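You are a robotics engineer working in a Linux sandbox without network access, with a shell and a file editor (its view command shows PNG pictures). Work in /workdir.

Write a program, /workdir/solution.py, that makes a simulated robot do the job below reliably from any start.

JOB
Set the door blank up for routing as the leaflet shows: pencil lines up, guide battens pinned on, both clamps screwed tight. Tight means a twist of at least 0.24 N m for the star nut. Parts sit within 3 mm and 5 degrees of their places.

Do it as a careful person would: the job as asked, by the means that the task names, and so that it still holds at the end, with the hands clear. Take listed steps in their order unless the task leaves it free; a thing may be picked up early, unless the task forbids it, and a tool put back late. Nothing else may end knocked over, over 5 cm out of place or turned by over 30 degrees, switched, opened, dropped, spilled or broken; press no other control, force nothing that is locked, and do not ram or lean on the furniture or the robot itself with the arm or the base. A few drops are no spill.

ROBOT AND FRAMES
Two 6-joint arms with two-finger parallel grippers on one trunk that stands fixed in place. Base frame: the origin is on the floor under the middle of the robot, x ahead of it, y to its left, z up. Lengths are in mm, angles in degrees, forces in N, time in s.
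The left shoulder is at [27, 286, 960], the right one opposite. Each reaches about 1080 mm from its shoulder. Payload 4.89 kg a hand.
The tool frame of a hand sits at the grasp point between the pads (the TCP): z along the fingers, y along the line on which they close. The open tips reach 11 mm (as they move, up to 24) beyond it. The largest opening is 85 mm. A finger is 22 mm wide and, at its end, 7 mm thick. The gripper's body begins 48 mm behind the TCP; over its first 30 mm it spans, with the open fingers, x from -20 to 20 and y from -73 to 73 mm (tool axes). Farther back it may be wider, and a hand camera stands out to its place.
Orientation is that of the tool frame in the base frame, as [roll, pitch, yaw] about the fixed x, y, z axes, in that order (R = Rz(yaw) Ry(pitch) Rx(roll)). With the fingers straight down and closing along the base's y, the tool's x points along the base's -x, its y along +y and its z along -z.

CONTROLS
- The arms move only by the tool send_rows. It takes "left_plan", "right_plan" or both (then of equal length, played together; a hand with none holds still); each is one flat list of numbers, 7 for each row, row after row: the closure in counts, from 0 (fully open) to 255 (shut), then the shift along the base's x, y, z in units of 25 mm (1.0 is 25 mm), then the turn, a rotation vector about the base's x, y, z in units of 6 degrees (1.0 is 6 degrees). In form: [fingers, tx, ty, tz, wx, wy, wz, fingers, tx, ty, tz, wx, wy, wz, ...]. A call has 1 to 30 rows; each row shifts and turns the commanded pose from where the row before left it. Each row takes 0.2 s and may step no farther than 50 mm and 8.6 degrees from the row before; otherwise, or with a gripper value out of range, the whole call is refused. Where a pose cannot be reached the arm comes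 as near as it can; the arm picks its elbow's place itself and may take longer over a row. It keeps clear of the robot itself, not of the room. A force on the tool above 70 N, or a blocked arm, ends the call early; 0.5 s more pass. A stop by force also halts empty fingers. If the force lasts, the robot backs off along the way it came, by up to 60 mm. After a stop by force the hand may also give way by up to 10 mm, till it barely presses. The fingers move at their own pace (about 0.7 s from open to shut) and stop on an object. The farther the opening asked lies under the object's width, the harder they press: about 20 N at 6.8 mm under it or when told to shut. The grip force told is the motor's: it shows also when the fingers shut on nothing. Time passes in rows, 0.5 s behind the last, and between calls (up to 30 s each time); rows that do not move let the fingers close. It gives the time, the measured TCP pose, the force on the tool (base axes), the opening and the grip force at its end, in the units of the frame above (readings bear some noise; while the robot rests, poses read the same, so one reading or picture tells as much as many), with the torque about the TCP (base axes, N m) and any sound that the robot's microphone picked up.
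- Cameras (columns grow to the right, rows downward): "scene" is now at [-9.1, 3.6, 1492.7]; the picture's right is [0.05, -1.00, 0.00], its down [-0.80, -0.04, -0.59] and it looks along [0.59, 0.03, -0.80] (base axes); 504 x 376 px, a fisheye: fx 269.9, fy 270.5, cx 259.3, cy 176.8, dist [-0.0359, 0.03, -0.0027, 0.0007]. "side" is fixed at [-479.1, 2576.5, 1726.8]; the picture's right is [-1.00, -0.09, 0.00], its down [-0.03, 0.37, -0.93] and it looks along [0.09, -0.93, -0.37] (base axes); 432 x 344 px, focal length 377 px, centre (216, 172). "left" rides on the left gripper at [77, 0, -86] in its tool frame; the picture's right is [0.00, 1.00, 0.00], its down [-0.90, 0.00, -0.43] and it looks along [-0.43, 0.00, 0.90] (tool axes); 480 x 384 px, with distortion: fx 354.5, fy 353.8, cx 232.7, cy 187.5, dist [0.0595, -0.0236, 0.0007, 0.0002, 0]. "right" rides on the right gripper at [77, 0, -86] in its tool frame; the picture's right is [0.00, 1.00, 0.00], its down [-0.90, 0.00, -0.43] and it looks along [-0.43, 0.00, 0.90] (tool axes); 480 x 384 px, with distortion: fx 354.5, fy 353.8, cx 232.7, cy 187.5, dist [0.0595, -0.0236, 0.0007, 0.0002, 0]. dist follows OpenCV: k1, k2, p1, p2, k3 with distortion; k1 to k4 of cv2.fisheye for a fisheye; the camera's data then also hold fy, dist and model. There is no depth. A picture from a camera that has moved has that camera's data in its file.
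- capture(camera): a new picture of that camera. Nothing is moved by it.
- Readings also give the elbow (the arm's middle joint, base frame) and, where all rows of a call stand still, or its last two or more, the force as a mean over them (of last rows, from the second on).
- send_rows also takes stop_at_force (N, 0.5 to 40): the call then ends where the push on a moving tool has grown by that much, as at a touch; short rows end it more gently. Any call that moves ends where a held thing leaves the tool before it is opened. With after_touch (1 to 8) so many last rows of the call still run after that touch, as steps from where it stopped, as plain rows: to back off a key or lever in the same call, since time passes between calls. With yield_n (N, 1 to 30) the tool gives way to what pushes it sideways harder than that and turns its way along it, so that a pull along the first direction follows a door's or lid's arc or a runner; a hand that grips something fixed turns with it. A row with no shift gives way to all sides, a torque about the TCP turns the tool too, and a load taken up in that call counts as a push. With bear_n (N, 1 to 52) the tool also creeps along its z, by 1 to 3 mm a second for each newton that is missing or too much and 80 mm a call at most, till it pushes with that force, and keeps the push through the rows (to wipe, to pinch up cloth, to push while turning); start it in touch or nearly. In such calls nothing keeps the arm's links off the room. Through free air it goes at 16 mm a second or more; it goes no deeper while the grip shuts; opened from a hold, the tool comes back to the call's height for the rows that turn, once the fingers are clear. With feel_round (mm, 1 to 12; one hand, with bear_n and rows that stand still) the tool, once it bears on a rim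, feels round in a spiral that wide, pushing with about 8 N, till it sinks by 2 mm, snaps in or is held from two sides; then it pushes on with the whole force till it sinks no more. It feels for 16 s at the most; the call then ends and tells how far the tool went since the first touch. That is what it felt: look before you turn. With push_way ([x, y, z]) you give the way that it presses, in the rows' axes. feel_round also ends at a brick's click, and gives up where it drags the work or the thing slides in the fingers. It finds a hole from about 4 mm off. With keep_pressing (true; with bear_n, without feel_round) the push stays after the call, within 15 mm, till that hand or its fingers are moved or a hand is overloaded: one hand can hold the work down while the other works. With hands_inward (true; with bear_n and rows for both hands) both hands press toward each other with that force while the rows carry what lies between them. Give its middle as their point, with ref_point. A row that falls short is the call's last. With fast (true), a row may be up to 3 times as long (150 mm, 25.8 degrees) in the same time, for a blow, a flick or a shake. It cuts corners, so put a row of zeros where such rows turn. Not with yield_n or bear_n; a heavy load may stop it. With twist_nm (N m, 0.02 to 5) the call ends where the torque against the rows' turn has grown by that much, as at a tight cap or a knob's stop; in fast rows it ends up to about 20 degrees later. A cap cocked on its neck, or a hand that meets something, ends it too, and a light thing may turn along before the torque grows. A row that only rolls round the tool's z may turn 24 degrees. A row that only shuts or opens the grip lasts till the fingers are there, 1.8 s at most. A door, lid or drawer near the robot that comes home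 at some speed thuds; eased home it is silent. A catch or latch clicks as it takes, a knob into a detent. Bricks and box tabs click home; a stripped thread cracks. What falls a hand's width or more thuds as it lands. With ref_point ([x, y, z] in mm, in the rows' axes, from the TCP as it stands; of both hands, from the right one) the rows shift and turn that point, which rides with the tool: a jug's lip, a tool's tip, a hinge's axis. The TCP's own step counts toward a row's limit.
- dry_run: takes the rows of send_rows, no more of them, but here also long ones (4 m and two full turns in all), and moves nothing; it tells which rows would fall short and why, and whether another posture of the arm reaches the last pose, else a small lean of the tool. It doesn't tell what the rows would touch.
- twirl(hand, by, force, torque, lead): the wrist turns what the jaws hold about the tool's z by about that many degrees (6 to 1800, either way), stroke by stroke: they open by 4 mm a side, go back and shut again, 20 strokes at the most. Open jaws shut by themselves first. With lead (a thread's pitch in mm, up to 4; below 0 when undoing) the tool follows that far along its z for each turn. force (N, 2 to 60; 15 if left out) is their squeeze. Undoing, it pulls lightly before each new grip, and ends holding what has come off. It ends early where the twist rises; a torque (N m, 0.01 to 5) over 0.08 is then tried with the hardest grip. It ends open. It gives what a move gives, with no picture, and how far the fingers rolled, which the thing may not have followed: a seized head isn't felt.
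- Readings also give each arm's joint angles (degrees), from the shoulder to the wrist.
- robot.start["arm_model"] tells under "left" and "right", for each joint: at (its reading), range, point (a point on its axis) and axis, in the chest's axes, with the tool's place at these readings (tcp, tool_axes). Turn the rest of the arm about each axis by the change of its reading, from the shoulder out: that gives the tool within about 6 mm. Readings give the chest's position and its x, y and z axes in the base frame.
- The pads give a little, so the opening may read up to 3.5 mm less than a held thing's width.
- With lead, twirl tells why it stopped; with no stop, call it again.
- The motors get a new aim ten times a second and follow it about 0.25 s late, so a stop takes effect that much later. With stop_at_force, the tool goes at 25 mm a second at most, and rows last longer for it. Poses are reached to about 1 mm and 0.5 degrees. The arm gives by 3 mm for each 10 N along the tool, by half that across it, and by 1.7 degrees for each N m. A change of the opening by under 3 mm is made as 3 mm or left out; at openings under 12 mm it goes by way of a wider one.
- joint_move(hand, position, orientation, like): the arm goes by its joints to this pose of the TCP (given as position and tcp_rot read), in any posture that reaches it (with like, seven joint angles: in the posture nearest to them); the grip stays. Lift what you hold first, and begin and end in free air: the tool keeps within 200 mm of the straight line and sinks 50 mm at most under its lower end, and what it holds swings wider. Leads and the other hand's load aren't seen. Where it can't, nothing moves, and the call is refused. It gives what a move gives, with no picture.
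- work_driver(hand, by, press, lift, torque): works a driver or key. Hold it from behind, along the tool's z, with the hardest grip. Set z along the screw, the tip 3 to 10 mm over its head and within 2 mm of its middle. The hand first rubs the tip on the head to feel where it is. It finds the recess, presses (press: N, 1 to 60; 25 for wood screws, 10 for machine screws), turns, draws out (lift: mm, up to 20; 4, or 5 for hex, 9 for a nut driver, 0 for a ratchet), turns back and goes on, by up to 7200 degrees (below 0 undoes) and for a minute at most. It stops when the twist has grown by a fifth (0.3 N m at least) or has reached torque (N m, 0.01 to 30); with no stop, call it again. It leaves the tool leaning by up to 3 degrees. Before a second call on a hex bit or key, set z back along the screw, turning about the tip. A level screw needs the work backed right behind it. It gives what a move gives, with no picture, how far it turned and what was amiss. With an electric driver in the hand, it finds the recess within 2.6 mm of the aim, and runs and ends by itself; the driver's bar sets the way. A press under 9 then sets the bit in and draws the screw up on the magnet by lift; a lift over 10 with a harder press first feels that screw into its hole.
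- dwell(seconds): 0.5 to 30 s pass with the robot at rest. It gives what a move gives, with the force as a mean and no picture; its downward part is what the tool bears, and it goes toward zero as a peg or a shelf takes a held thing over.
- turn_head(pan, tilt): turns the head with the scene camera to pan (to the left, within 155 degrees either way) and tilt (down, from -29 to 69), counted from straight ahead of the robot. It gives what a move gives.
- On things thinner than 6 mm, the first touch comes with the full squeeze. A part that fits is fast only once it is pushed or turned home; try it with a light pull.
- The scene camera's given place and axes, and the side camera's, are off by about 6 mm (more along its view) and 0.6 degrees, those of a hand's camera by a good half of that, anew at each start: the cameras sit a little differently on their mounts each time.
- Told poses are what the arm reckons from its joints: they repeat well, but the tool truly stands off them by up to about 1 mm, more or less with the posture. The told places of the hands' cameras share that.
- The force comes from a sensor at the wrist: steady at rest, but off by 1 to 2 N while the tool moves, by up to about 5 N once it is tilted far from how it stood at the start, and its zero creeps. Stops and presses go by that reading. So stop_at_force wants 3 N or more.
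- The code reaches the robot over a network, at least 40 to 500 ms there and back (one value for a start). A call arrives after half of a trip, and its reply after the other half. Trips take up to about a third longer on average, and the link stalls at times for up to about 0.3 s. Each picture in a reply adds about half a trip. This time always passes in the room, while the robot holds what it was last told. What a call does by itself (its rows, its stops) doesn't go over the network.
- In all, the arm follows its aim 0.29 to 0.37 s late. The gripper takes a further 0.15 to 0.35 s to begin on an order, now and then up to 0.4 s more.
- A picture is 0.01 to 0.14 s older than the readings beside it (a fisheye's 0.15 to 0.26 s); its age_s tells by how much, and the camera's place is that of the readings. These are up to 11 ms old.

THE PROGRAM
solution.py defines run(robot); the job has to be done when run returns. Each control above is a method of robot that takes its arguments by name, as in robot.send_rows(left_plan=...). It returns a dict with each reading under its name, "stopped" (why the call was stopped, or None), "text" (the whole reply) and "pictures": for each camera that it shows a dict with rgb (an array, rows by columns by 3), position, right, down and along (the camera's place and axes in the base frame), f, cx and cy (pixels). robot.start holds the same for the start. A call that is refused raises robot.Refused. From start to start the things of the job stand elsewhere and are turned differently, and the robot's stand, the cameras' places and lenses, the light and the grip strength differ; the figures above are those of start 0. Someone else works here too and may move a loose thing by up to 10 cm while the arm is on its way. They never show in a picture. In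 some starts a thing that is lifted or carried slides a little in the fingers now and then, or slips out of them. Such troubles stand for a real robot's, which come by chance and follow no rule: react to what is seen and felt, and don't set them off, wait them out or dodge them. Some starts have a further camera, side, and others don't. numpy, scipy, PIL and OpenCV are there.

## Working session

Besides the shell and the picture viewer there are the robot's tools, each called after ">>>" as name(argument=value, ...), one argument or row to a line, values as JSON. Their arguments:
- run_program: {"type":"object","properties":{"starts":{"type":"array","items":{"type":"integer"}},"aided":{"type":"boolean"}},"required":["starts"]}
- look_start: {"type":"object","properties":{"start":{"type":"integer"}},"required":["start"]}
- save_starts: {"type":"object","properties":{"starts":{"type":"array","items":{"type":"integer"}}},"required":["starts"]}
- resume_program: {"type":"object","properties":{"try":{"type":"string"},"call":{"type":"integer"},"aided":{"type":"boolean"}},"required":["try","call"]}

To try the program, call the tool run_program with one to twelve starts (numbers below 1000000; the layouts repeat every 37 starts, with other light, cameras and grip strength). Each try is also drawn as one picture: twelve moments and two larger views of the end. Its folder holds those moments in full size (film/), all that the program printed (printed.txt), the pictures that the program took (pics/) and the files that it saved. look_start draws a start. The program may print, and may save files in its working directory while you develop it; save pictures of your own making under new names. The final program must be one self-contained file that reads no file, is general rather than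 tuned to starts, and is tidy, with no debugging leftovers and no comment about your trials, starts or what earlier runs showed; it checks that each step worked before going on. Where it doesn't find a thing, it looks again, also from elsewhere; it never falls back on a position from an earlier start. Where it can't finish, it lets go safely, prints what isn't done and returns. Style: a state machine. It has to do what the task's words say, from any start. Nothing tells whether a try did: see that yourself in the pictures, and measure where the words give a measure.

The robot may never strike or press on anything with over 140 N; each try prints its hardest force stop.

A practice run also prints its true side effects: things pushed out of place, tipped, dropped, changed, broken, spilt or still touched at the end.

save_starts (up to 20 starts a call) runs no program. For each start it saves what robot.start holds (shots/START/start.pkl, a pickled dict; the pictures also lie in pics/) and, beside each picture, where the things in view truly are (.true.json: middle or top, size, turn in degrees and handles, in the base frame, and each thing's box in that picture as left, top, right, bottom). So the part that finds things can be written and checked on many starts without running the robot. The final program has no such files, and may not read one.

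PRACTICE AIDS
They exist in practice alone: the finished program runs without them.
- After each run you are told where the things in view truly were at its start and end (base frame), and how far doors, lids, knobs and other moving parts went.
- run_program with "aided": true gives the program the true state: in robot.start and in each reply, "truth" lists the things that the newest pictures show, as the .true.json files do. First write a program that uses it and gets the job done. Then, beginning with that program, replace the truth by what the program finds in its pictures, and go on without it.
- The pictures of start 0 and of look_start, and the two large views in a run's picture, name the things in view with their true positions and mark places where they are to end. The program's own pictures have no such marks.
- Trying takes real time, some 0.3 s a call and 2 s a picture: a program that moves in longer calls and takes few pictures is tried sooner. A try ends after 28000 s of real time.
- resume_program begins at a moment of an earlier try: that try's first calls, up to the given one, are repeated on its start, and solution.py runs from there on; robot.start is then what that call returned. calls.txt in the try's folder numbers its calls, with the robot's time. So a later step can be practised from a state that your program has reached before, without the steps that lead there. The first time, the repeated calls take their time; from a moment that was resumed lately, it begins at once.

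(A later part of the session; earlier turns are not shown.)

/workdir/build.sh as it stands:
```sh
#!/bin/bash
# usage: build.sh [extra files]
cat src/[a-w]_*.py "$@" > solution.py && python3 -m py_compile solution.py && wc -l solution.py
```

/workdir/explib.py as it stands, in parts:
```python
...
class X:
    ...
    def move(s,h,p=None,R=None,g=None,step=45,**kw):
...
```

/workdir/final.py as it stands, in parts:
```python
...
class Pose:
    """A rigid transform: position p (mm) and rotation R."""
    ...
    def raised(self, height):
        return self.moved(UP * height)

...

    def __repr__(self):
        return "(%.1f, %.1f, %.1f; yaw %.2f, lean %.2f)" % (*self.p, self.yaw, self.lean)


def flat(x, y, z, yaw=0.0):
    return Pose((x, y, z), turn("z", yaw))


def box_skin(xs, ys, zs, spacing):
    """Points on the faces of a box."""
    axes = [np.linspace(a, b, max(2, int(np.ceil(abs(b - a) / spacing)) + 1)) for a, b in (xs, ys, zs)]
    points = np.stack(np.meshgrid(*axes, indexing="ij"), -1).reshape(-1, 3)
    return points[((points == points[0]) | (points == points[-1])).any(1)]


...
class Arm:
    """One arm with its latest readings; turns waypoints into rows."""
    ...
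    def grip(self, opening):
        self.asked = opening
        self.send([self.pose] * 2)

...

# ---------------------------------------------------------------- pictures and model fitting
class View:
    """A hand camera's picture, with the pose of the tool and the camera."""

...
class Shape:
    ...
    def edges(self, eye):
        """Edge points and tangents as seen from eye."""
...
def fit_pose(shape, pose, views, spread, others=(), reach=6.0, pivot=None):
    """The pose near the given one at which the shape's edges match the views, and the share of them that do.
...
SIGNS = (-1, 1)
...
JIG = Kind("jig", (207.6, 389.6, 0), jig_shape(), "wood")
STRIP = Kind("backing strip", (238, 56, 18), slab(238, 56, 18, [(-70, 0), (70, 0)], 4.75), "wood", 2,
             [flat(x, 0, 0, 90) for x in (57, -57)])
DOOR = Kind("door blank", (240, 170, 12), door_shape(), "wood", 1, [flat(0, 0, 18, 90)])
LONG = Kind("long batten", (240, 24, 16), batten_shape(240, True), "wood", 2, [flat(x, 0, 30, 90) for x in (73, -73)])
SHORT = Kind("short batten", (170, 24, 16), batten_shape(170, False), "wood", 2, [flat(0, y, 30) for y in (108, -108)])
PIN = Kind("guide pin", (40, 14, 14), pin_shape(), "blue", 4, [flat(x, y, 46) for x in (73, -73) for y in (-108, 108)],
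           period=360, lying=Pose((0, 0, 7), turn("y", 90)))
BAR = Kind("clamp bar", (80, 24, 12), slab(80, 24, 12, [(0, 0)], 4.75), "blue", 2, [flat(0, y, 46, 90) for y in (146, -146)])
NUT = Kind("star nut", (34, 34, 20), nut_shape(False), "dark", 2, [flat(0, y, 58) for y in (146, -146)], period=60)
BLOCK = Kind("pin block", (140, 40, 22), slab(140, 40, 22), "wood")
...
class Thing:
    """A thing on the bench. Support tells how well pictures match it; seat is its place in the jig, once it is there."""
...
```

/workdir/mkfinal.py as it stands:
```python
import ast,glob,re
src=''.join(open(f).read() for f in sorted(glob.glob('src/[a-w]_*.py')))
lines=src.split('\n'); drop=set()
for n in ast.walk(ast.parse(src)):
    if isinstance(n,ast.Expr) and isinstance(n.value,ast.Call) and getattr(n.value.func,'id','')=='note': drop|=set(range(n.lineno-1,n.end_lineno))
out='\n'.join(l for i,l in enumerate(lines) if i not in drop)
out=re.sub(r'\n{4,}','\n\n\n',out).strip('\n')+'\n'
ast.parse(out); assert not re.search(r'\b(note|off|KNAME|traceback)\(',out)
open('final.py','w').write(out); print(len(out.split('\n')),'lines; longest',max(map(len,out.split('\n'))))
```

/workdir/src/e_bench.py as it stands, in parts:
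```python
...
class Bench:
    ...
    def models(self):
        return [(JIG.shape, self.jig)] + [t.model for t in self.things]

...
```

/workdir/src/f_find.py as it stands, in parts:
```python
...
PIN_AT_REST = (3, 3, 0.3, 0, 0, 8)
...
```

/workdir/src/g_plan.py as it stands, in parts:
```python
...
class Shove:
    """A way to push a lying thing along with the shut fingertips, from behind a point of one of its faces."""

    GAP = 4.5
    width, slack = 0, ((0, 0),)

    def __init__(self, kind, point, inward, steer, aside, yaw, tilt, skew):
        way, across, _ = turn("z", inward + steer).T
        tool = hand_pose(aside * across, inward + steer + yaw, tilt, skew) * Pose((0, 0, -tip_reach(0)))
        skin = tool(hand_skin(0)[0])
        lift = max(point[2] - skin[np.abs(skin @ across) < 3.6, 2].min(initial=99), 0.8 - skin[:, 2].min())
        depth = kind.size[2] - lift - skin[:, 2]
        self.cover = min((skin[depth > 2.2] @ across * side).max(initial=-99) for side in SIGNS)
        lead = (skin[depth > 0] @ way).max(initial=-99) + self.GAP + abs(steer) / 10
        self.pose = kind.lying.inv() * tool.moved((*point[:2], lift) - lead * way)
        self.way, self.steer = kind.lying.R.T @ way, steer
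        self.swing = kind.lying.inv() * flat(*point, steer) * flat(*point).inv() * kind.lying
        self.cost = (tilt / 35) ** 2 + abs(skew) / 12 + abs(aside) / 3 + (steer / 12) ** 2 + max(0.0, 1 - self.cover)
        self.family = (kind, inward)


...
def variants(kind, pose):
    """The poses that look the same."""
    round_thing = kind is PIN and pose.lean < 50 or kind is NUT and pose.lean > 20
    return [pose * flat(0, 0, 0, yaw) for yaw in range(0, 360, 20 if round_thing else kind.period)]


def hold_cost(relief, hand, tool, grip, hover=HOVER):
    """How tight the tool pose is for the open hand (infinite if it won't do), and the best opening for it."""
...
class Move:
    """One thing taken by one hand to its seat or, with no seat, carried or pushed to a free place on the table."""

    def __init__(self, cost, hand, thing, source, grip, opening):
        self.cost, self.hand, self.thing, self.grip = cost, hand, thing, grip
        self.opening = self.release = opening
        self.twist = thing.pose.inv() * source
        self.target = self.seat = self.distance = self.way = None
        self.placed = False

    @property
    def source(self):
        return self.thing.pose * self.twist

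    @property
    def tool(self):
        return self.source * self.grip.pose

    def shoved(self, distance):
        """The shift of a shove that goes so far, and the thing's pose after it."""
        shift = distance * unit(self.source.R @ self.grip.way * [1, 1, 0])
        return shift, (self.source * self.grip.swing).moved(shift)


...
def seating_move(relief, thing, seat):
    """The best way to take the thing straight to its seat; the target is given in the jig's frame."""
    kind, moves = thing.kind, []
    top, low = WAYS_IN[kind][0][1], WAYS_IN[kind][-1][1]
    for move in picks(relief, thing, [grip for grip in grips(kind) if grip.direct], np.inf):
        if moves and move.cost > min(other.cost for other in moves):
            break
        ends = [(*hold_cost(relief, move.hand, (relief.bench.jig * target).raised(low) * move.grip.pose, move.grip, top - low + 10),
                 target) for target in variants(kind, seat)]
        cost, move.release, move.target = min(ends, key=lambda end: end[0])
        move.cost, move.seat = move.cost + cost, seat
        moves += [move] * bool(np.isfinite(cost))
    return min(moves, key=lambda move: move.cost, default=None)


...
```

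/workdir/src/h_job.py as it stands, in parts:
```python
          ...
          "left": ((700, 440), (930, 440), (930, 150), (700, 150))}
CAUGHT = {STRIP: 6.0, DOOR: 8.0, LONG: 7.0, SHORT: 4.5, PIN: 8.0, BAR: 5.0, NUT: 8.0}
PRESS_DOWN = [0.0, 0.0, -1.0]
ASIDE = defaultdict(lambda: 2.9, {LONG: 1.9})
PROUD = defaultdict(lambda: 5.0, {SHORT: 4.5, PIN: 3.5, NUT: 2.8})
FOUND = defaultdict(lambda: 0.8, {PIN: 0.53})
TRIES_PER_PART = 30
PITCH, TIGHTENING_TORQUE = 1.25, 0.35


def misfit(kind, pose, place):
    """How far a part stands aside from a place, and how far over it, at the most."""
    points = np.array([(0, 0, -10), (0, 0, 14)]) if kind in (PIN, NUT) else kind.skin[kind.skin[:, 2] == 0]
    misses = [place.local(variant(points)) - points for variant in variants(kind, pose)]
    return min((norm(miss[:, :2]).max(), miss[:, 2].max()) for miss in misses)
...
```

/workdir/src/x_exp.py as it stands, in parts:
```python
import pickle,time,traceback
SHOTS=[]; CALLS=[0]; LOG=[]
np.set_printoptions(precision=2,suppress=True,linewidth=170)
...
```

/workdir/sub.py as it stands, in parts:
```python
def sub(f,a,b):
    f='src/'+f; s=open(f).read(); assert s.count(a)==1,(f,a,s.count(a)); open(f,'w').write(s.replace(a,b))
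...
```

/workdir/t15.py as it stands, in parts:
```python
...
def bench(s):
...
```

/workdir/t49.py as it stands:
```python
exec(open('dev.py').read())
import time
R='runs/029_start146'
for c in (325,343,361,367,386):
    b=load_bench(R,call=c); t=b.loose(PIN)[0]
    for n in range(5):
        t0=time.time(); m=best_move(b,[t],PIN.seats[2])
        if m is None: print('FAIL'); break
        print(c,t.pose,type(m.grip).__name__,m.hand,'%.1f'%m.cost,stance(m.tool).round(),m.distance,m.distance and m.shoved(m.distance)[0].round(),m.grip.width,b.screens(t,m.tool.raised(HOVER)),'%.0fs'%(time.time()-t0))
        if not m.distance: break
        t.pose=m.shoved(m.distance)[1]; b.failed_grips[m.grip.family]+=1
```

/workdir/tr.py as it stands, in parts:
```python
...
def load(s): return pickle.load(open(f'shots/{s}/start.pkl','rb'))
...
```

```bash
cd /workdir && cat src/f_find.py; ls src; head -c 1500 final.py
```

```text
# ---------------------------------------------------------------- finding things

CELL = 2.0
ON_TABLE = (6, 6, 0.3, 0, 0, 5)
PIN_AT_REST = (3, 3, 0.3, 0, 0, 8)


def hulls_of(models):
    return [pose(hull) for shape, pose in models for hull in shape.hulls()]


class Mosaic:
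    """The views laid on a level plane in cells of 2 mm, leaving out what the fingers and known things cover."""

    def __init__(self, views, z, known=(), grow=1):
        rim = np.vstack([v.on_level([(0, 0), (v.width, 0), (0, v.height), (v.width, v.height)], z) for v in views])
        self.corner = np.maximum(rim[:, :2].min(0), (480, -800)) // CELL * CELL
        far = np.maximum(np.minimum(rim[:, :2].max(0), (1250, 800)), self.corner + 20)
        x, y = np.meshgrid(*(np.arange(a, b, CELL) for a, b in zip(self.corner, far)), indexing="ij")
        points, hulls = np.dstack([x, y, np.full_like(x, z)]), hulls_of(known)
        self.views, self.points, self.pixels, self.weights = views, points, [], []
        for view in views:
            pixels = view.project(points)
            free = sample((~(view.hidden | view.silhouette(hulls, grow))).astype(np.float32), pixels) > 0.9
            self.pixels.append(pixels)
            self.weights.append((free & view.inside(pixels)) * unit(view.camera.p - points)[..., 2] ** 16)
        self.seen = sum(self.weights) > 0

    def layers(self, colour):
        return [sample(v.colours[colour].astype(np.float32), pixels) for v, pixels in zip(self.views, self.pixels)]

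    def share(self, colour):
        """How much of each cell has this colour, with the most upright views counting most."""
        total = sum(w * layer for w, layer in zip(self.weights, self.layers(colour)))
        return (total / np.maximum(sum(self.weights), 1e-30)).astype(np.float32)

    def place(self, cell):
        return self.corner + CELL * np.asarray(cell, float)


def rectangles(mosaic, kind, limit, within=True):
    """Places (x, y, yaw) where a patch of the kind's size and colour stands free, the best first."""
    both = np.dstack([mosaic.share(kind.colour) * within, mosaic.seen]).astype(np.float32)
    if both[..., 0].sum() < 0.4 * kind.size[0] * kind.size[1] / CELL ** 2:
        return []
    length, width = (max(1, int(s / CELL) - 3) for s in kind.size[:2])
    ends, sides = (int(s / 2 / CELL) + 3 for s in kind.size[:2])
    side, found = int(np.hypot(*both.shape[:2])), []
    for yaw in np.arange(0, min(kind.period, 180), np.clip(500 / kind.size[0], 2, 15)):
        spin = turn("z", yaw)[:2, :2]
        shift = np.array(both.shape[:2]) / 2 - spin @ (side / 2, side / 2)
        turned = cv2.warpAffine(both, np.c_[spin[::-1, ::-1], shift[::-1]], (side, side), flags=cv2.WARP_INVERSE_MAP)
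        filled, seen = cv2.split(cv2.blur(turned, (width, length)))
        across, along = cv2.blur(turned[..., 0], (width, 2)), cv2.blur(turned[..., 0], (2, length))
        border = (np.maximum(np.roll(across, ends, 0), np.roll(across, -ends, 0))
                  + np.maximum(np.roll(along, sides, 1), np.roll(along, -sides, 1)))
        score = (filled / np.maximum(seen, 0.55) - 0.4 * border + 0.2 * (seen - 1)).astype(np.float32)
        for _ in range(limit):
            _, best, _, (column, row) = cv2.minMaxLoc(score)
            if best < 0.45:
                break
            found.append((best, *mosaic.place(spin @ (row, column) + shift), yaw))
            score[max(0, row - ends):row + ends, max(0, column - sides):column + sides] = 0
    kept = []
    for _, x, y, yaw in sorted(found, reverse=True):
        if not any((np.abs(flat(a, b, 0, c).local((x, y, 0))[:2]) < kind.size[:2] * 0.6).all() for a, b, c in kept):
            kept.append((x, y, yaw))
    return kept[:limit]


def nearest_views(views, point, count=3):
    """Those views that show the point best."""
    showing = [v for v in views if v.inside(v.project(point), -40)]
    return sorted(showing, key=lambda v: norm(v.project(point) - (v.width / 2, v.height * 0.4)))[:count]


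def ranked(things):
    return sorted(things, key=lambda thing: -thing.support)


def fit_at(kind, place, views, known, spread):
    """The best fit of a kind among the ways in which it may rest on a place."""
    poses = [place * rest for rest in kind.rests]
    fits = [fit_pose(kind.shape, pose, views, spread, known, 7.0, place) for pose in poses[:4]]
    if max(support for _, support in fits) < 0.75:
        poses = sorted(poses[4:], key=lambda pose: -sum(Trace(view, kind.shape, pose, reach=3).clearness for view in views))
        fits += [fit_pose(kind.shape, pose, views, spread, known, 7.0, place) for pose in poses[:16]]
    return Thing(kind, *max(fits, key=lambda fit: fit[1]))


def flat_fits(kind, views, bench):
    """The things of a kind that lie on the table (the door: on its rest) besides the known, the best first."""
    level, known, fits, found = bench.table + (REST.size[2] if kind is DOOR else 0), bench.models(), [], []
    for outline in (kind, *(posture for posture in kind.postures if posture.size[1] < kind.size[1])):
        if sum(fit.support > 0.85 for fit in fits) < bench.missing(kind):
            mosaic = Mosaic(views, level + 0.7 * outline.size[2], known)
            for x, y, yaw in rectangles(mosaic, outline, kind.count + 2, bench.on_table(mosaic.points)):
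                place = flat(x, y, level, yaw)
                options = [fit_at(posture, place, nearest_views(views, place.p), known, ON_TABLE) for posture in kind.postures]
                fits.append(max(options, key=lambda fit: fit.support + 0.1 * (fit.kind is kind)))
    for fit in ranked(fits):
        if (fit.support > (0.55 if fit.kind is kind else 0.7) and colour_share(fit, views, known)[0] > 0.3
                and all(norm(fit.pose.p - other.pose.p) > 12 for other in found)):
            found.append(fit)
    return found


SHANK = np.array([(0, 0, z) for z in range(-21, -2, 2)], float)


def pin_pose(head, yaw, rise):
    """A pin with its head's middle here and its shank rising by so many degrees."""
    return Pose(head, turn("z", yaw) @ turn("y", 90 + rise)) * Pose((0, 0, -7))


def lying_pin_fits(head, views, bench):
    """Fits of a pin that lies on its head here, for the directions in which a shank stands out most."""
    poses = [pin_pose(head, yaw, 0) for yaw in range(0, 360, 6)]
    lines = np.array([[pose(SHANK + (0, y, 0)) for y in (-5.5, 0, 5.5)] for pose in poses])
    contrast = np.zeros(len(poses))
    for view in views:
        pixels = view.project(lines)
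        left, middle, right = np.moveaxis(sample(view.tone, pixels), 1, 0)
        contrast += (np.minimum(norm(middle - left), norm(middle - right)).clip(0, 0.5) * view.shows(pixels).all(1)).mean(1)
    peaks = (contrast >= np.maximum(np.roll(contrast, 1), np.roll(contrast, -1))) & (contrast > 0.7 * contrast.max())
    fits = []
    for i in [i for i in np.argsort(-contrast) if peaks[i] and contrast[i] > 0.07 * len(views)][:3]:
        propped = [pin_pose(head, 6 * i, rise) for rise in range(0, 52, 2)]
        free = ~bench.fills(np.array([pose(SHANK) for pose in propped]) - 3 * UP).any(1)
        fits += [fit_pose(PIN.shape, propped[k], views, PIN_AT_REST, bench.models(), 4.5, flat(*head)) for k in {0, free.argmax()}]
    return [(pose, support) for pose, support in fits if bench.fills(pose(SHANK)).mean() < 0.3]


def leans(pose, bench):
    """Whether a pin can stand like this: its tip on something, its head against something, and clear of both."""
    collar = np.array([(11 * np.cos(a), 11 * np.sin(a), z) for a in np.arange(12) * np.pi / 6 for z in (-4, 7)])
    return (bench.fills(pose((0, 0, -26)) - 6 * UP) and bench.fills(pose(collar)).any()
            and not bench.fills(pose(SHANK) + UP).any())


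def leaning_pin_fits(head, views, bench):
    """Fits of a pin that holds its head up here."""
    poses = [pin_pose(head, yaw, rise) for rise in range(-84, -11, 12) for yaw in np.arange(0, 360, 14 / np.cos(np.radians(rise)))]
    poses = sorted((pose for pose in poses if leans(pose, bench)),
                   key=lambda pose: -sum(Trace(view, PIN.shape, pose, reach=2).clearness for view in views))
    fits = [fit_pose(PIN.shape, pose, views, (3, 3, 3, 6, 6, 0), bench.models(), 4.5, pose * Pose((0, 0, 7)))
            for pose in poses[:5]]
    return [(pose, support - 0.1) for pose, support in fits if pose.lean < 75 and leans(pose, bench)]


def pin_fits(view, centre, views, bench):
    """Fits of a pin to a blue patch: lying on something level, or where the other views show blue too."""
    ray = np.array([view.on_level(centre, bench.table + height)[0] for height in np.arange(7, 90, 2.0)])
    heads = [view.on_level(centre, level + 7)[0] for level in (bench.table, *(bench.jig.p[2] + np.array([0, 18, 30, 46])))]
    heads = [h for h in heads if bench.fills(h - 9 * UP) and not bench.fills(h)] or heads[:1]
    showing = lambda head: [v for v in nearest_views(views, head) if v.shows(v.project(head))]
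    fits = [fit for head in heads for fit in lying_pin_fits(head, showing(head), bench)]
    votes = sum(sample(v.colours["blue"].astype(np.float32), v.project(ray)) * v.shows(v.project(ray)) for v in views)
    agreed = ray[votes > votes.max() - 0.5]
    if max((fit[1] for fit in fits), default=0) < 0.7 and np.ptp(agreed[:, 2]) < 45 and agreed[:, 2].mean() > bench.table + 13:
        fits += leaning_pin_fits(agreed.mean(0), showing(agreed.mean(0)), bench)
    return fits


def head_centres(view, bench):
    """Pixels at which the view may show the head of an unknown pin; a large patch may be several that touch."""
    known = hulls_of(t.model for t in bench.things if t.kind.colour == "blue")
    count, labels = cv2.connectedComponents((view.colours["blue"] & ~view.hidden & ~view.silhouette(known, 2)).astype(np.uint8))
    for label in range(1, count):
        pixels = np.argwhere(labels == label)[:, ::-1].astype(float)
        point = view.on_level(pixels.mean(0), bench.table + 7)[0]
        area = len(pixels) * (norm(point - view.camera.p) / view.K[0, 0]) ** 2
        if 70 < area < 750 and bench.on_table(point):
            pixels = pixels[np.argsort(pixels @ np.linalg.eigh(np.cov(pixels.T))[1][:, 1])]
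            for heads in range(1 + int(area / 450), 2 + int(area / 270)):
                yield from (part.mean(0) for part in np.array_split(pixels, heads))


def find_pins(views, bench):
    """The pins that the views show besides the known ones, the best first."""
    fits, pins = [], []
    for view in views:
        for centre in head_centres(view, bench):
            sure = [pose((0, 0, 7)) for pose, support in fits if support > 0.7]
            if all(norm(view.on_level(centre, head[2])[0] - head) > 9 for head in sure):
                fits += sorted(pin_fits(view, centre, views, bench), key=lambda fit: fit[1])[-1:]
    for pose, support in sorted(fits, key=lambda fit: -fit[1]):
        head = pose((0, 0, 7))
        if support > 0.45 and all(norm(view.on_level(view.project(head), other[2])[0] - other) > 10
                                  for other in (pin.pose((0, 0, 7)) for pin in pins) for view in nearest_views(views, head, 1)):
            pins.append(Thing(PIN, pose, support))
    return pins


def find_jig(views, table):
    """The jig's pose, from its board's size and its edges; None where no view shows it.

    Each view judges a place by itself, as the cameras' mounts are not yet known well."""
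    fit = lambda pose, some: fit_pose(JIG.shape, pose, some, (10, 10, 10, 0, 0, 3), reach=14.0)
    jigs = []
    for x, y, yaw in rectangles(Mosaic(views, table + BOARD), JIG, 9):
        pose, _ = fit(flat(x, y, table + BOARD, wrap(yaw, 180)), views)
        jigs.append(Thing(JIG, pose, sum(fit(pose, [view])[1] for view in nearest_views(views, pose.p)) / 3))
    return next((jig.pose for jig in ranked(jigs) if jig.support > 0.6), None)


def calibrate(views, jig):
    """The camera's true mount on the hand and the jig's pose, from views of the jig and of the hand's own pads."""
    spread, random, fits = np.array([3, 3, 3, 0.4, 0.4, 0.4, 6, 6, 6, 0, 0, 2]), np.random.default_rng(0), []
    while len(fits) < 8 and all(support < 0.83 for support, _ in fits):
        x = random.normal(0, spread / 2) * bool(fits)
        for width, widths in passes(20.0) + passes(10.0) + passes(3.0):
            for view in views:
                view.remount(MOUNT.nudged(x))
            on_jig = [t for t in (Trace(v, JIG.shape, jig.nudged(x[6:]), reach=width) for v in views) if t.count]
            on_pads = [Trace(v, finger_shape(v.opening), v.tool, reach=1.5 * width, masked=False) for v in views[-2:]]

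            def shifts(values):
                mount, pose = MOUNT.nudged(values), jig.nudged(values[6:])
                return ([t.shift(pose, t.view.tool * mount) for t in on_jig]
                        + [t.shift(t.view.tool, t.view.tool * mount) for t in on_pads])

            x, matched = settle_edges(on_jig + on_pads, shifts, x, spread, widths)
        fits.append((float(matched.mean()), x))
    support, x = max(fits, key=lambda fit: fit[0])
    for view in views:
        view.remount(MOUNT.nudged(x))
    return MOUNT.nudged(x), jig.nudged(x[6:]), support


def table_edge(views, table, axis):
    """The least x (axis 0) or y (axis 1) at which the views show table."""
    mosaic = Mosaic(views, table)
    counts = cv2.erode((mosaic.share("table") > 0.5).astype(np.uint8), np.ones((5, 5), np.uint8)).sum(1 - axis)
    wide = np.flatnonzero(counts * CELL > 80)
    return mosaic.corner[axis] + CELL * (wide[0] - 2) if len(wide) else None


def map_clutter(views, bench):
    """Heights for whatever else stands on the table: small things count as low, a wide board as leaning back."""
    mosaic = Mosaic(views, bench.table, bench.models(), grow=4)
    bare = np.any([(layer < 0.5) & (w > 0) for layer, w in zip(mosaic.layers("any"), mosaic.weights)], 0)
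    other = (mosaic.seen & ~bare).astype(np.uint8)
    first = np.maximum((np.array([bench.front + 8, bench.wall + 24]) - mosaic.corner) // CELL, 0).astype(int)
    other[:first[0]] = other[:, :first[1]] = 0
    other = cv2.morphologyEx(other, cv2.MORPH_OPEN, np.ones((5, 5), np.uint8))
    count, labels, stats, _ = cv2.connectedComponentsWithStats(other)
    heights = np.zeros(other.shape + (2,), np.float32)
    for label in range(1, count):
        patch = labels == label
        if stats[label, cv2.CC_STAT_WIDTH] * CELL > 250:
            heights[patch, 1] = 1
        else:
            heights[patch, 0] = 85 if patch.sum() * CELL ** 2 > 5000 else 25
    to_map = np.c_[np.eye(2) * CELL, (mosaic.corner - MAP_CORNER)[::-1]]
    heights, board = cv2.split(cv2.warpAffine(heights, to_map, MAP_SIZE[::-1], flags=cv2.INTER_NEAREST))
    bench.backdrop = np.maximum.accumulate(board, 0) > 0
    bench.clutter = np.maximum(heights, np.minimum(2.4 * np.cumsum(bench.backdrop, 0), 280)).astype(np.float32)


def find_things(views, bench, kinds):
    """Adds to the bench's things those of these kinds that the views show besides the known ones."""
    for kind in kinds:
        missing = bench.missing(kind)
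        if missing > 0:
            found = find_pins(views, bench) if kind is PIN else flat_fits(kind, views, bench)
            bench.things += found[:missing]


FLAT_KINDS = (DOOR, STRIP, LONG, SHORT, BLOCK, BAR, NUT)


def colour_share(thing, views, others):
    """How much of the thing's top the views show, and how much of that has its colour."""
    points = thing.pose(thing.kind.patch)
    seen, coloured = np.zeros(len(points), bool), np.zeros(len(points), bool)
    for view in views:
        pixels = view.project(points)
        shown = view.shows(pixels)
        for shape, pose in others:
            shown &= ~shape.hides(pose, points, view.camera.p)
        seen |= shown
        coloured |= shown & (sample(view.colours[thing.kind.colour].astype(np.float32), pixels) > 0.5)
    return seen.mean(), coloured.sum() / max(1, seen.sum())


def refit(thing, views, bench):
    """Brings a loose thing's pose and posture up to date; tells whether it still lies about there."""
    kind, rest = thing.kind, bench.without(thing)
    others = rest.models()
    if kind is PIN:
        fits = [Thing(PIN, *fit_pose(PIN.shape, thing.pose, views, PIN_AT_REST, others, 4.5, flat(*thing.pose((0, 0, 7)))))]
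        fits += [pin.doubted(0.05) for pin in find_pins(views, rest) if norm(pin.pose.p - thing.pose.p) < 15]
    else:
        fit = lambda posture, pose: Thing(posture, *fit_pose(posture.shape, pose, views, ON_TABLE, others, 7.0, flat(*pose.p)))
        fits = [fit(kind, thing.pose)]
        if fits[0].support < 0.85:
            fits += [fit(other, thing.pose * spin).doubted(0.15) for other in kind.proper.postures for spin in other.rests[:4]
                     if other is not kind]
    fits = [fit for fit in ranked(fits) if fit.support > (0.45 if fit.kind is kind else 0.73)
            and colour_share(fit, views, others)[1] > 0.6]
    if fits:
        thing.kind, thing.pose = fits[0].kind, fits[0].pose
    return bool(fits)


def refresh(views, bench, wanted=None):
    """Follows the loose things in view; returns those that have gone from their places."""
    gone = []
    for thing in bench.loose():
        seen, coloured = colour_share(thing, views, bench.without(thing).models())
        if (seen > 0.6 or thing is wanted) and not refit(thing, views, bench) and (coloured < 0.85 or thing is wanted):
            gone.append(thing)
    bench.things = [t for t in bench.things if t not in gone or t.kind is REST]
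    find_things(views, bench, FLAT_KINDS + (PIN,))
    return gone


def fit_in_hand(kind, view, known, others=()):
    """The pose of a held thing and how well it matches: about as known, or slid and turned between the pads."""
    y, z = view.tool.R[:, 1], known.R[:, 2]
    if kind is PIN:
        middle, firm, free = known((0, 0, 7)), (0.2, 0.4, 1.0, 3.0, 0.5, 0), (1.5, 0.4, 2.0, 3.0, 6.0, 0)
        slides = itertools.product((0,), (0,), range(-4, 9, 2), (-3, 0, 3), range(-48, 49, 6), (0,))
    else:
        middle, firm, free = view.tool((0, 0, 16)), (2.0, 0.4, 1.0, 0.6, 1.0, 0.7), (3.0, 0.4, 2.0, 0.6, 3.0, 0.7)
        slides = itertools.product(range(-8, 9, 2), (0,), (-9, -5, -1, 3), (0,), range(-18, 19, 4), (0,))
    x = unit(cross(y, z))
    pivot = Pose(middle, np.c_[x, cross(z, x), z])
    moved = lambda change: (pivot.nudged(change) * pivot.inv() * known, pivot.nudged(change))
    stays = [moved((0, 0, 0, swing, 0, 0)) for swing in ((0, -3, 3) if kind is PIN else (0,))]
    best = max((fit_pose(kind.shape, pose, [view], firm, others, 5.0, at) for pose, at in stays), key=lambda fit: fit[1])
    if best[1] < 0.9:
        starts = sorted(map(moved, slides), key=lambda start: -Trace(view, kind.shape, start[0], others, 1.5).clearness)
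        slid = max((fit_pose(kind.shape, pose, [view], free, others, 4.0, at) for pose, at in starts[:6]), key=lambda fit: fit[1])
        if slid[1] > best[1] + (0.12 if kind in (PIN, NUT) else 0.06):
            return slid
    return best


# ---------------------------------------------------------------- finding a part that has fallen

def edge_field(view, bench):
    """The direction of the edges over the table, as a doubled angle's cosine and sine, leaving out those of known things."""
    dy, dx = np.gradient(view.tone, axis=(0, 1))
    field = np.dstack([(dx * dx - dy * dy).sum(2), (2 * dx * dy).sum(2)]) / ((dx * dx + dy * dy).sum(2) + 0.07 ** 2)[..., None]
    pixels, known = np.indices((view.width, view.height)).T, bench.models()
    elsewhere = ~bench.on_table(view.on_level(pixels, bench.table), 0).reshape(view.hidden.shape)
    explained = cv2.dilate(elsewhere.astype(np.uint8), np.ones((15, 15), np.uint8)) | view.hidden
    for model in known:
        trace = Trace(view, *model, known, 0.0)
        for pixel, normal in zip(trace.pixels, trace.normals):
            ends = [tuple((pixel + side * 2.5 * normal[::-1] * [1, -1]).round().astype(int)) for side in SIGNS]
            cv2.line(explained, *ends, 1, 4)
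    return (field * (1 - explained)[..., None]).astype(np.float32)


def resting_states(kind, relief, places, inset):
    """For rows (x, y, yaw): rows (x, y, z, yaw, pitch, roll) of the part lying as low as it can on what is there."""
    u, v = (np.linspace(-1, 1, int(size / 9) + 2, dtype=np.float32) * (size / 2 - inset) for size in kind.size[:2])
    c, s = (f(np.radians(places[:, 2]))[:, None, None] for f in (np.cos, np.sin))
    cells = map_cells(places[:, None, None, :2] + np.stack([c * u[:, None] - s * v, s * u[:, None] + c * v], -1))
    under = relief.layers[2][cells[..., 0], cells[..., 1]]
    slopes = np.array([0] + [side * a for a in (0.03, 0.06, 0.1, 0.15, 0.21, 0.28, 0.37, 0.5, 0.7) for side in SIGNS], np.float32)
    along = np.stack([(under - a * u[:, None]).max(1) for a in slopes], 1)
    heights = np.stack([(along - b * v).max(2) for b in slopes], 2) + 2 * (np.abs(slopes)[:, None] + np.abs(slopes))
    a, b = np.unravel_index(heights.reshape(len(places), -1).argmin(1), heights.shape[1:])
    return np.c_[places[:, :2], relief.bench.table + heights.min((1, 2)), places[:, 2],
                 np.degrees(np.arctan(np.c_[-slopes[a], slopes[b]]))]


def edge_match(kind, states, views, fields):
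    """How well the edges of the part's top meet edges in the views, for each row of states."""
    top = np.flatnonzero(kind.shape.points[:, 2] > 0.49 * kind.size[2])
    top = top[np.linspace(0, len(top) - 1, 60).astype(int)]
    turns = Rotation.from_euler("ZYX", states[:, 3:], degrees=True).as_matrix().transpose(0, 2, 1)
    points, tangents = kind.shape.points[top] @ turns + states[:, None, :3], kind.shape.tangents[top] @ turns
    match = np.zeros(len(states))
    for view, field in zip(views, fields):
        pixels = view.project(points)
        x, y = np.moveaxis(unit(view.project(points + tangents) - pixels + 1e-9), 2, 0)
        match -= ((sample(field, pixels) * np.dstack([x * x - y * y, 2 * x * y])).sum(2) * view.inside(pixels)).mean(1)
    return match


def lies_still(thing, relief):
    """Whether a thing can lie so: sunk into nothing, and borne on both sides of its middle."""
    kind, pose = thing.kind, thing.pose
    borne = kind.skin[relief.gaps(pose(kind.skin), 4) < 5, 0]
    return relief.bench.fills(pose(kind.core)).mean() < 0.1 and borne.min(initial=99) < 8 and borne.max(initial=-99) > -8


def find_fallen(kind, views, bench, near, spread):
    """Fits of a part that lies anyhow, on the jig or on other things, within about the spread (mm) of a pose."""
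    random, relief, known = np.random.default_rng(0), Relief(bench), bench.models()
    fields = [edge_field(view, bench) for view in views]
    blurred = lambda width: [cv2.GaussianBlur(field, (0, 0), width) for field in fields]
    coarse, states = blurred(3.5), []
    for scale, inset in itertools.product(np.linspace(0.1, 1, int(spread / 9)) * spread, (1.0, 6.0)):
        places = random.normal((*near.p[:2], near.yaw), scale * np.array([1, 1, 110 / kind.size[0]]), (2000, 3))
        places[::2, 2] += 180
        places[::3, 2] += random.uniform(0, 360, len(places[::3]))
        batch = resting_states(kind, relief, places, inset)
        states.append(batch[np.argsort(-edge_match(kind, batch, views, coarse))[:8]])
    states = np.vstack(states)
    step = np.array([3, 3, 4, 250 / kind.size[0], 350 / kind.size[0], min(4, 200 / kind.size[1])])
    for width in (3.5, 3.0, 2.5, 2.0, 2.0, 1.5, 1.5, 1.0):
        tries = states[:, None] + random.normal(0, step * width / 3, (len(states), 40, 6)) * (np.arange(40) > 0)[:, None]
        match = edge_match(kind, tries.reshape(-1, 6), views, blurred(width)).reshape(len(states), -1)
        states = tries[np.arange(len(states)), match.argmax(1)][np.argsort(-match.max(1))[:max(12, len(states) * 2 // 3)]]
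    poses = [Pose(state[:3], Rotation.from_euler("ZYX", state[3:], degrees=True).as_matrix()) for state in states]
    things = [Thing(kind, *fit_pose(kind.shape, pose, views, (4, 4, 4, 4, 4, 4), known, 6.0)) for pose in poses]
    return [thing for thing in things if lies_still(thing, relief) and colour_share(thing, views, known)[1] > 0.6]


def locate(postures, views, bench, near, spread):
    """Fits of a part that is not among the known things and lies in one of these postures, round about a pose."""
    if postures[0] is PIN:
        return find_pins(views, bench)
    found = flat_fits(postures[0], views, bench)
    if not found or found[0].support < 0.85:
        found += [thing.doubted(0.05) for posture in postures for thing in find_fallen(posture, views, bench, near, spread)]
    return ranked(found)
a_core.py
b_arm.py
c_view.py
d_parts.py
e_bench.py
f_find.py
g_plan.py
h_job.py
x_exp.py
y_resume.py
z_drop.py
z_survey.py
z_try.py
import copy
import itertools
from collections import Counter, defaultdict
from functools import cached_property, lru_cache

import cv2
import numpy as np
from scipy.spatial.transform import Rotation

# ---------------------------------------------------------------- geometry

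HANDS = ("left", "right")
UP = np.array([0.0, 0.0, 1.0])


def turn(axis, degrees):
    """Rotation matrix about the x, y or z axis."""
    c, s = np.cos(np.radians(degrees)), np.sin(np.radians(degrees))
    i, j = {"x": (1, 2), "y": (2, 0), "z": (0, 1)}[axis]
    m = np.eye(3)
    m[i, i], m[i, j], m[j, i], m[j, j] = c, -s, s, c
    return m


def from_rotvec(degrees):
    return cv2.Rodrigues(np.radians(np.asarray(degrees, float)))[0]


def to_rotvec(matrix):
    return Rotation.from_matrix(matrix).as_rotvec(degrees=True)


def wrap(degrees, period=360.0):
    return (degrees + period / 2) % period - period / 2


def norm(v):
    return np.linalg.norm(v, axis=-1)


def unit(v):
    return v / norm(v)[..., None]


def cross(a, b):
    return np.array([a[1] * b[2] - a[2] * b[1], a[2] * b[0] - a[0] * b[2], a[0] * b[1] - a[1] * b[0]])


class Pose:
    """A rigid transform: position p (mm) and rotation R."""

    def __init__(self, p=(0, 0, 0), R=None):
        self.p = np.array(p, float)
        self.R = np.eye(3) if R is None else np.array(R, float)

    def __mul__(self, other):
        return Pose(self.p + self.R @ other.p, self.R @ other.R)

    def __call__(self, points):
        return np.asarray(po
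```

```bash
cd /workdir && ls shots | sort -n | tr '\n' ' '; echo; ls shots/$(ls shots | head -1)/ shots/$(ls shots | head -1)/pics; cat shots/5/pics/*scene.true.json | head -c 900; echo; python3 mkfinal.py; awk 'length>128 {print FILENAME": "FNR": "length}' src/[a-w]_*.py | wc -l; for n in $(grep -ohE "^(    )?def [a-z_]+|^[A-Z_]+ =" final.py | sed -E 's/^ *def //; s/ =//' | sort -u); do c=$(grep -cw -- "$n" final.py); [ $c -lt 2 ] && echo unused $n; done; grep -n "\.force" final.py
```

```text
0 1 2 3 4 5 6 7 8 9 10 11 12 13 14 15 16 17 18 19 20 21 22 23 24 25 26 27 28 29 30 31 32 33 34 35 36 
shots/0/:
pics
start.pkl

shots/0/pics:
000_left.json
000_left.png
000_left.true.json
000_right.json
000_right.png
000_right.true.json
000_scene.json
000_scene.png
000_scene.true.json
000_side.json
000_side.png
000_side.true.json
{"time_s": 0.0, "things": [{"name": "door blank", "centre": [850.0, 275.0, 768.0], "size": [240.0, 170.0, 12.0], "yaw": 0.0, "tilt": 0, "foot_top_z": [762.0, 774.0], "box": [169, 64, 218, 106]}, {"name": "guide pin", "centre": [714.0, 425.0, 747.0], "size": [14.0, 14.0, 40.0], "yaw": -21.0, "tilt": 90, "foot_top_z": [740.0, 754.0]}, {"name": "guide pin", "centre": [658.0, 412.0, 747.0], "size": [14.0, 14.0, 40.0], "yaw": -97.0, "tilt": 90, "foot_top_z": [740.0, 754.0]}, {"name": "guide pin", "centre": [773.0, 450.0, 747.0], "size": [14.0, 14.0, 40.0], "yaw": -43.0, "tilt": 90, "foot_top_z": [740.0, 754.0]}, {"name": "guide pin", "centre": [603.0, 195.0, 747.0], "size": [14.0, 14.0, 40.0], "yaw": 142.0, "tilt": 90, "foot_top_z": [740.0, 754.0]}, {"name": "backing strip", "centre": [685.0, 87.0, 749.0], "size": [238.0, 56.0, 18.0], "yaw": -80.0, "tilt": 0, "foot_top_z": [740.0, 758.0], "bo
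2094 lines; longest 163
14
unused __call__
unused __mul__
```

```bash
cd /workdir && cat > t56.py <<'EOF'
import json,cv2,numpy as np
ims=[]
for s in range(37):
    best=None
    for cam in ('left','right','scene'):
        try: T=json.load(open(f'shots/{s}/pics/000_{cam}.true.json'))
        except Exception: continue
        d=[t for t in T['things'] if t['name']=='door blank' and 'box' in t]
        if d:
            l,t,r,b=d[0]['box']; a=(r-l)*(b-t)
            if best is None or a>best[0]: best=(a,cam,(l,t,r,b),d[0]['tilt'])
    im=cv2.imread(f'shots/{s}/pics/000_{best[1]}.png'); l,t,r,b=best[2]
    c=cv2.resize(im[max(0,t-3):b+3,max(0,l-3):r+3],(150,150),interpolation=cv2.INTER_CUBIC); cv2.putText(c,f'{s} {best[3]}',(2,14),0,.5,(0,0,255),1); ims.append(c)
ims+= [np.zeros_like(c)]*3
cv2.imwrite('v/a.png',np.vstack([np.hstack(ims[i:i+10]) for i in range(0,40,10)]))
EOF
python3 t56.py; awk 'length>120 {print FILENAME":"FNR": "length}' src/[a-w]_*.py | wc -l;  awk 'length>128 {print FILENAME":"FNR": "$0}' src/[a-w]_*.py | grep -v "note("
```

```text
60
src/c_view.py:116:         self.flanks.append((np.array([x, y], float), heights, np.interp(heights, zs, radii), np.diff(radii)[0] / np.diff(zs)[0]))
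src/e_bench.py:37:         return (points[..., 0] > self.front + inset) & (points[..., 1] > self.wall) & ~self.backdrop[cells[..., 0], cells[..., 1]]
src/e_bench.py:120:         for pull in np.array([(0, 0, 0), (0, 50, 0), (-70, 0, 0), (-60, 50, 0), (0, 120, 0), 130 * home, (-140, 120, 0), 240 * home]):
src/f_find.py:132:         fits += [fit_pose(PIN.shape, propped[k], views, PIN_AT_REST, bench.models(), 4.5, flat(*head)) for k in {0, free.argmax()}]
src/f_find.py:145:     poses = [pin_pose(head, yaw, rise) for rise in range(-84, -11, 12) for yaw in np.arange(0, 360, 14 / np.cos(np.radians(rise)))]
src/f_find.py:337:         slid = max((fit_pose(kind.shape, pose, [view], free, others, 4.0, at) for pose, at in starts[:6]), key=lambda fit: fit[1])
src/f_find.py:366:     slopes = np.array([0] + [side * a for a in (0.03, 0.06, 0.1, 0.15, 0.21, 0.28, 0.37, 0.5, 0.7) for side in SIGNS], np.float32)
src/g_plan.py:112:         faces = [((14, 0, z), 180, steer) for z in (1.5, 6) for steer in (0, 12, -12)] + [((0, 0, 9.7), 0, steer) for steer in (0, 12, -12)]
src/g_plan.py:185:         ends = [(*hold_cost(relief, move.hand, (relief.bench.jig * target).raised(low) * move.grip.pose, move.grip, top - low + 10),
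src/g_plan.py:273:     core = np.vstack([SHANK[5:], box_skin((-4, 4), (-4, 4), (1, 13), 4.0)]) if kind is PIN else box_skin(*np.outer(kind.size[:2] / 2 - (3, 9), SIGNS), (2, 2), 6.0)
src/h_job.py:461:             jig, _ = fit_pose(JIG.shape, self.jigs[self.arm.hand], views, (0.6, 0.6, 0.4, 0, 0, 0.1), others[1:] + [thing.model], 4.0)
```

View /workdir/v/a.png

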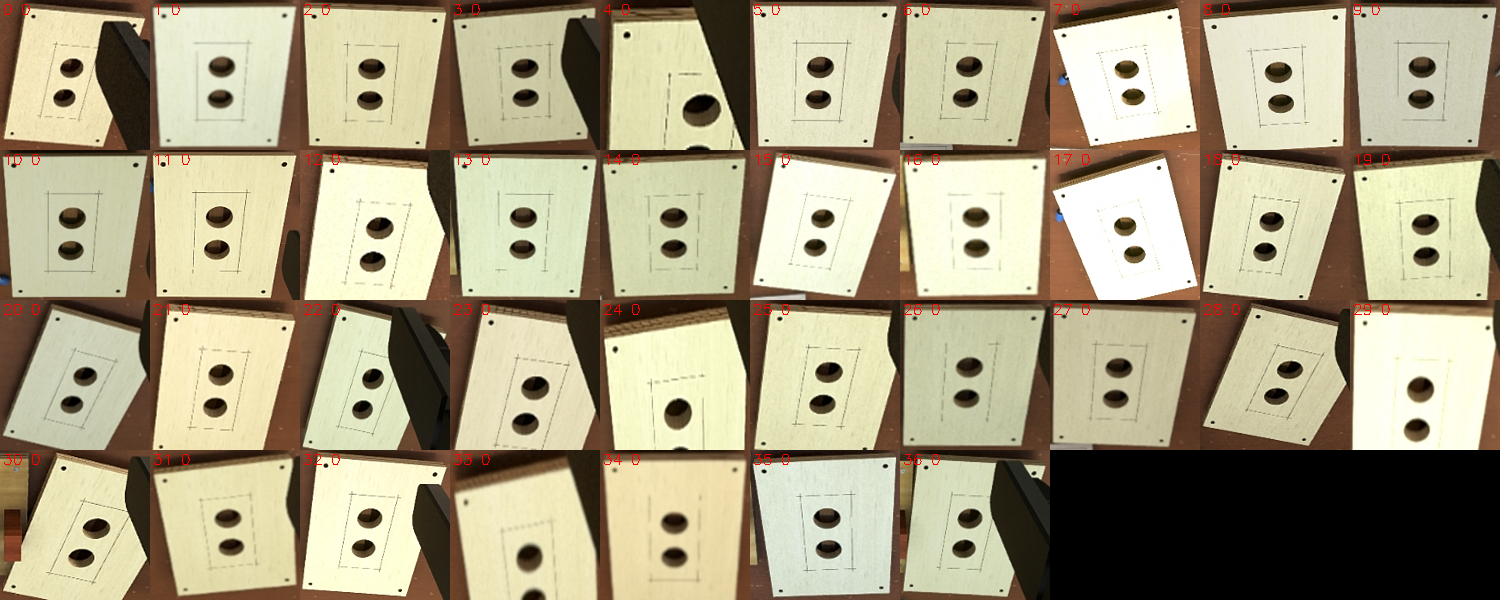

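```bash
cd /workdir && cp -r src src_bak_0030 && cat > e1.py <<'EOF'
from sub import *
sub('a_core.py','''import copy
import itertools
''','''"""Sets a door blank up for routing, in the leaflet's order: backing strips, door blank, long battens, short battens,
guide pins, clamp bars and star nuts.

The hand cameras survey the table; the jig and the parts are found by fitting models to the pictures' edges. A state
machine (class Job) then takes one part at a time, seats it by sight and touch and looks whether it sits right. A part
that is hard to get at, has been moved or has fallen is looked for, pushed clear or righted, and taken again.

Lengths are in mm and angles in degrees.
"""
import copy
import itertools
''')
sub('a_core.py','''
    def __repr__(self):
        return "(%.1f, %.1f, %.1f; yaw %.2f, lean %.2f)" % (*self.p, self.yaw, self.lean)
''','')
sub('d_parts.py','''
    def __repr__(self):
        return "%s at %s" % (self.kind.name, self.pose)
''','')
sub('b_arm.py','''    @property
    def force(self):
        return np.array(self.reply[self.hand + "_contact_force"], float)

''','')
sub('x_exp.py','''SHOTS=[]; CALLS''','''Pose.__repr__=lambda self:"(%.1f, %.1f, %.1f; yaw %.2f, lean %.2f)" % (*self.p, self.yaw, self.lean)
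Thing.__repr__=lambda self:"%s at %s" % (self.kind.name, self.pose)
Arm.force=property(lambda self:np.array(self.reply[self.hand + "_contact_force"], float))
SHOTS=[]; CALLS''')
sub('c_view.py','''model fitting
class View''','''model fitting

class View''')
sub('f_find.py','''FLAT_KINDS = (DOOR, STRIP, LONG, SHORT, BLOCK, BAR, NUT)


''','')
sub('f_find.py','''CELL = 2.0
''','''CELL = 2.0
FLAT_KINDS = (DOOR, STRIP, LONG, SHORT, BLOCK, BAR, NUT)
SHANK = np.array([(0, 0, z) for z in range(-21, -2, 2)], float)
''')
sub('f_find.py','''SHANK = np.array([(0, 0, z) for z in range(-21, -2, 2)], float)


def pin_pose''','''def pin_pose''')
sub('c_view.py','''        self.flanks.append((np.array([x, y], float), heights, np.interp(heights, zs, radii), np.diff(radii)[0] / np.diff(zs)[0]))
''','''        slope = (radii[1] - radii[0]) / (zs[1] - zs[0])
        self.flanks.append((np.array([x, y], float), heights, np.interp(heights, zs, radii), slope))
''')
sub('e_bench.py','''        return (points[..., 0] > self.front + inset) & (points[..., 1] > self.wall) & ~self.backdrop[cells[..., 0], cells[..., 1]]
''','''        behind = self.backdrop[cells[..., 0], cells[..., 1]]
        return (points[..., 0] > self.front + inset) & (points[..., 1] > self.wall) & ~behind
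''')
sub('e_bench.py','''        for pull in np.array([(0, 0, 0), (0, 50, 0), (-70, 0, 0), (-60, 50, 0), (0, 120, 0), 130 * home, (-140, 120, 0), 240 * home]):
''','''        pulls = [(0, 0, 0), (0, 50, 0), (-70, 0, 0), (-60, 50, 0), (0, 120, 0), 130 * home, (-140, 120, 0), 240 * home]
        for pull in np.array(pulls):
''')
sub('f_find.py','''        fits += [fit_pose(PIN.shape, propped[k], views, PIN_AT_REST, bench.models(), 4.5, flat(*head)) for k in {0, free.argmax()}]
''','''        fits += [fit_pose(PIN.shape, propped[k], views, PIN_AT_REST, bench.models(), 4.5, flat(*head))
                 for k in {0, free.argmax()}]
''')
sub('f_find.py','''for rise in range(-84, -11, 12) for yaw in np.arange(0, 360, 14''','''for rise in range(-84, -11, 12)
             for yaw in np.arange(0, 360, 14''')
sub('f_find.py','''        slid = max((fit_pose(kind.shape, pose, [view], free, others, 4.0, at) for pose, at in starts[:6]), key=lambda fit: fit[1])
''','''        fits = [fit_pose(kind.shape, pose, [view], free, others, 4.0, at) for pose, at in starts[:6]]
        slid = max(fits, key=lambda fit: fit[1])
''')
sub('f_find.py','''    slopes = np.array([0] + [side * a for a in (0.03, 0.06, 0.1, 0.15, 0.21, 0.28, 0.37, 0.5, 0.7) for side in SIGNS], np.float32)
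''','''    slopes = np.float32([0] + [side * a for a in (0.03, 0.06, 0.1, 0.15, 0.21, 0.28, 0.37, 0.5, 0.7) for side in SIGNS])
''')
sub('g_plan.py','''for steer in (0, 12, -12)] + [((0, 0, 9.7), 0, steer) for steer in (0, 12, -12)]
''','''for steer in (0, 12, -12)]
        faces += [((0, 0, 9.7), 0, steer) for steer in (0, 12, -12)]
''')
sub('g_plan.py','''        ends = [(*hold_cost(relief, move.hand, (relief.bench.jig * target).raised(low) * move.grip.pose, move.grip, top - low + 10),
                 target) for target in variants(kind, seat)]
''','''        tools = [(jig * target).raised(low) * move.grip.pose for target in targets]
        ends = [(*hold_cost(relief, move.hand, tool, move.grip, top - low + 10), target)
                for tool, target in zip(tools, targets)]
''')
sub('g_plan.py','''    kind, moves = thing.kind, []
    top, low''','''    kind, jig, targets, moves = thing.kind, relief.bench.jig, variants(thing.kind, seat), []
    top, low''')
sub('g_plan.py','''    core = np.vstack([SHANK[5:], box_skin((-4, 4), (-4, 4), (1, 13), 4.0)]) if kind is PIN else box_skin(*np.outer(kind.size[:2] / 2 - (3, 9), SIGNS), (2, 2), 6.0)
''','''    if kind is PIN:
        core = np.vstack([SHANK[5:], box_skin((-4, 4), (-4, 4), (1, 13), 4.0)])
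    else:
        core = box_skin(*np.outer(kind.size[:2] / 2 - (3, 9), SIGNS), (2, 2), 6.0)
''')
sub('h_job.py','''            others = rest.models()
            jig, _ = fit_pose(JIG.shape, self.jigs[self.arm.hand], views, (0.6, 0.6, 0.4, 0, 0, 0.1), others[1:] + [thing.model], 4.0)
''','''            others, jig = rest.models(), self.jigs[self.arm.hand]
            jig, _ = fit_pose(JIG.shape, jig, views, (0.6, 0.6, 0.4, 0, 0, 0.1), others[1:] + [thing.model], 4.0)
''')
sub('g_plan.py','''    """A way to push a lying thing along with the shut fingertips, from behind a point of one of its faces."""
''','''    """A way to push a lying thing along with the shut fingertips, from behind a point of one of its faces.

    Its cover tells how far the fingertips reach past that point on the poorer side."""
''')
sub('h_job.py','''CAUGHT = {STRIP: 6.0, DOOR: 8.0, LONG: 7.0, SHORT: 4.5, PIN: 8.0, BAR: 5.0, NUT: 8.0}
PRESS_DOWN = [0.0, 0.0, -1.0]
ASIDE = defaultdict(lambda: 2.9, {LONG: 1.9})
PROUD = defaultdict(lambda: 5.0, {SHORT: 4.5, PIN: 3.5, NUT: 2.8})
FOUND = defaultdict(lambda: 0.8, {PIN: 0.53})
TRIES_PER_PART = 30
PITCH, TIGHTENING_TORQUE = 1.25, 0.35
''','''PRESS_DOWN = [0.0, 0.0, -1.0]
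PITCH, TIGHTENING_TORQUE = 1.25, 0.35
TRIES_PER_PART = 30

# A held part that stays this far over its seat has caught on something.
CAUGHT = {STRIP: 6.0, DOOR: 8.0, LONG: 7.0, SHORT: 4.5, PIN: 8.0, BAR: 5.0, NUT: 8.0}
# How far aside from its seat, and how far over it, a part may be seen and still count as seated.
ASIDE = defaultdict(lambda: 2.9, {LONG: 1.9})
PROUD = defaultdict(lambda: 5.0, {SHORT: 4.5, PIN: 3.5, NUT: 2.8})
# The share of its edges that has to match for a part to count as found.
FOUND = defaultdict(lambda: 0.8, {PIN: 0.53})
''')
EOF
python3 e1.py && python3 mkfinal.py && ./build.sh src/x_exp.py && python3 -c "
import final; print('ok')" && python3 t49.py | head -2; awk 'length>120' final.py | wc -l; grep -n "as why" -A4 final.py
```

```text
2107 lines; longest 128
2207 solution.py
ok
325 <__main__.Pose object at 0x7f74a44e5c10> Shove left 18.1 [ -5.   8. -22.] 120 [ 10. 120.  -0.] 0 True 7s
325 <__main__.Pose object at 0x7f74a23c5f70> Grip left 2.0 [ 85. -38.   0.] None None 14 False 0s
45
1625:            except (Setback, self.robot.Refused, ValueError, cv2.error) as why:
1626-                self.tries, self.trouble = self.tries + 1, why
1627-                state = endings.get(state, self.recover)
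1628-            if state and state not in endings and self.tries > TRIES_PER_PART:
1629-                state = self.give_up
```

```bash
cd /workdir && head -c 600 dev.py; cat >> dev.py <<'EOF'
Pose.__repr__=lambda self:"(%.1f, %.1f, %.1f; yaw %.2f, lean %.2f)" % (*self.p, self.yaw, self.lean)
Thing.__repr__=lambda self:"%s at %s" % (self.kind.name, self.pose)
EOF
./build.sh src/x_exp.py
```

```text
import pickle,glob
for _f in sorted(glob.glob('src/[a-g]_*.py')): exec(compile(open(_f).read(),_f,'exec'))
np.set_printoptions(precision=2,suppress=True,linewidth=170)
class FakeArm:
    def __init__(s,p,mount=None): s.pose=Pose(*p['tcp']); s.opening=p.get('opening',85.2); s.mount=mount or MOUNT; s.hand=p['cam']
def mkview(p,mount=None):
    v=View(p,FakeArm(p,mount or (Pose(*p['mount']) if 'mount' in p else None))); v.truth=p.get('truth'); return v
def overlay(v,items,f=3,others=(),mask=False):
    im=cv2.resize(v.rgb.astype(np.uint8)[:,:,::-1],None,fx=f,fy=f,interpolation=cv2.INTER_CUBIC)
  2207 solution.py
```

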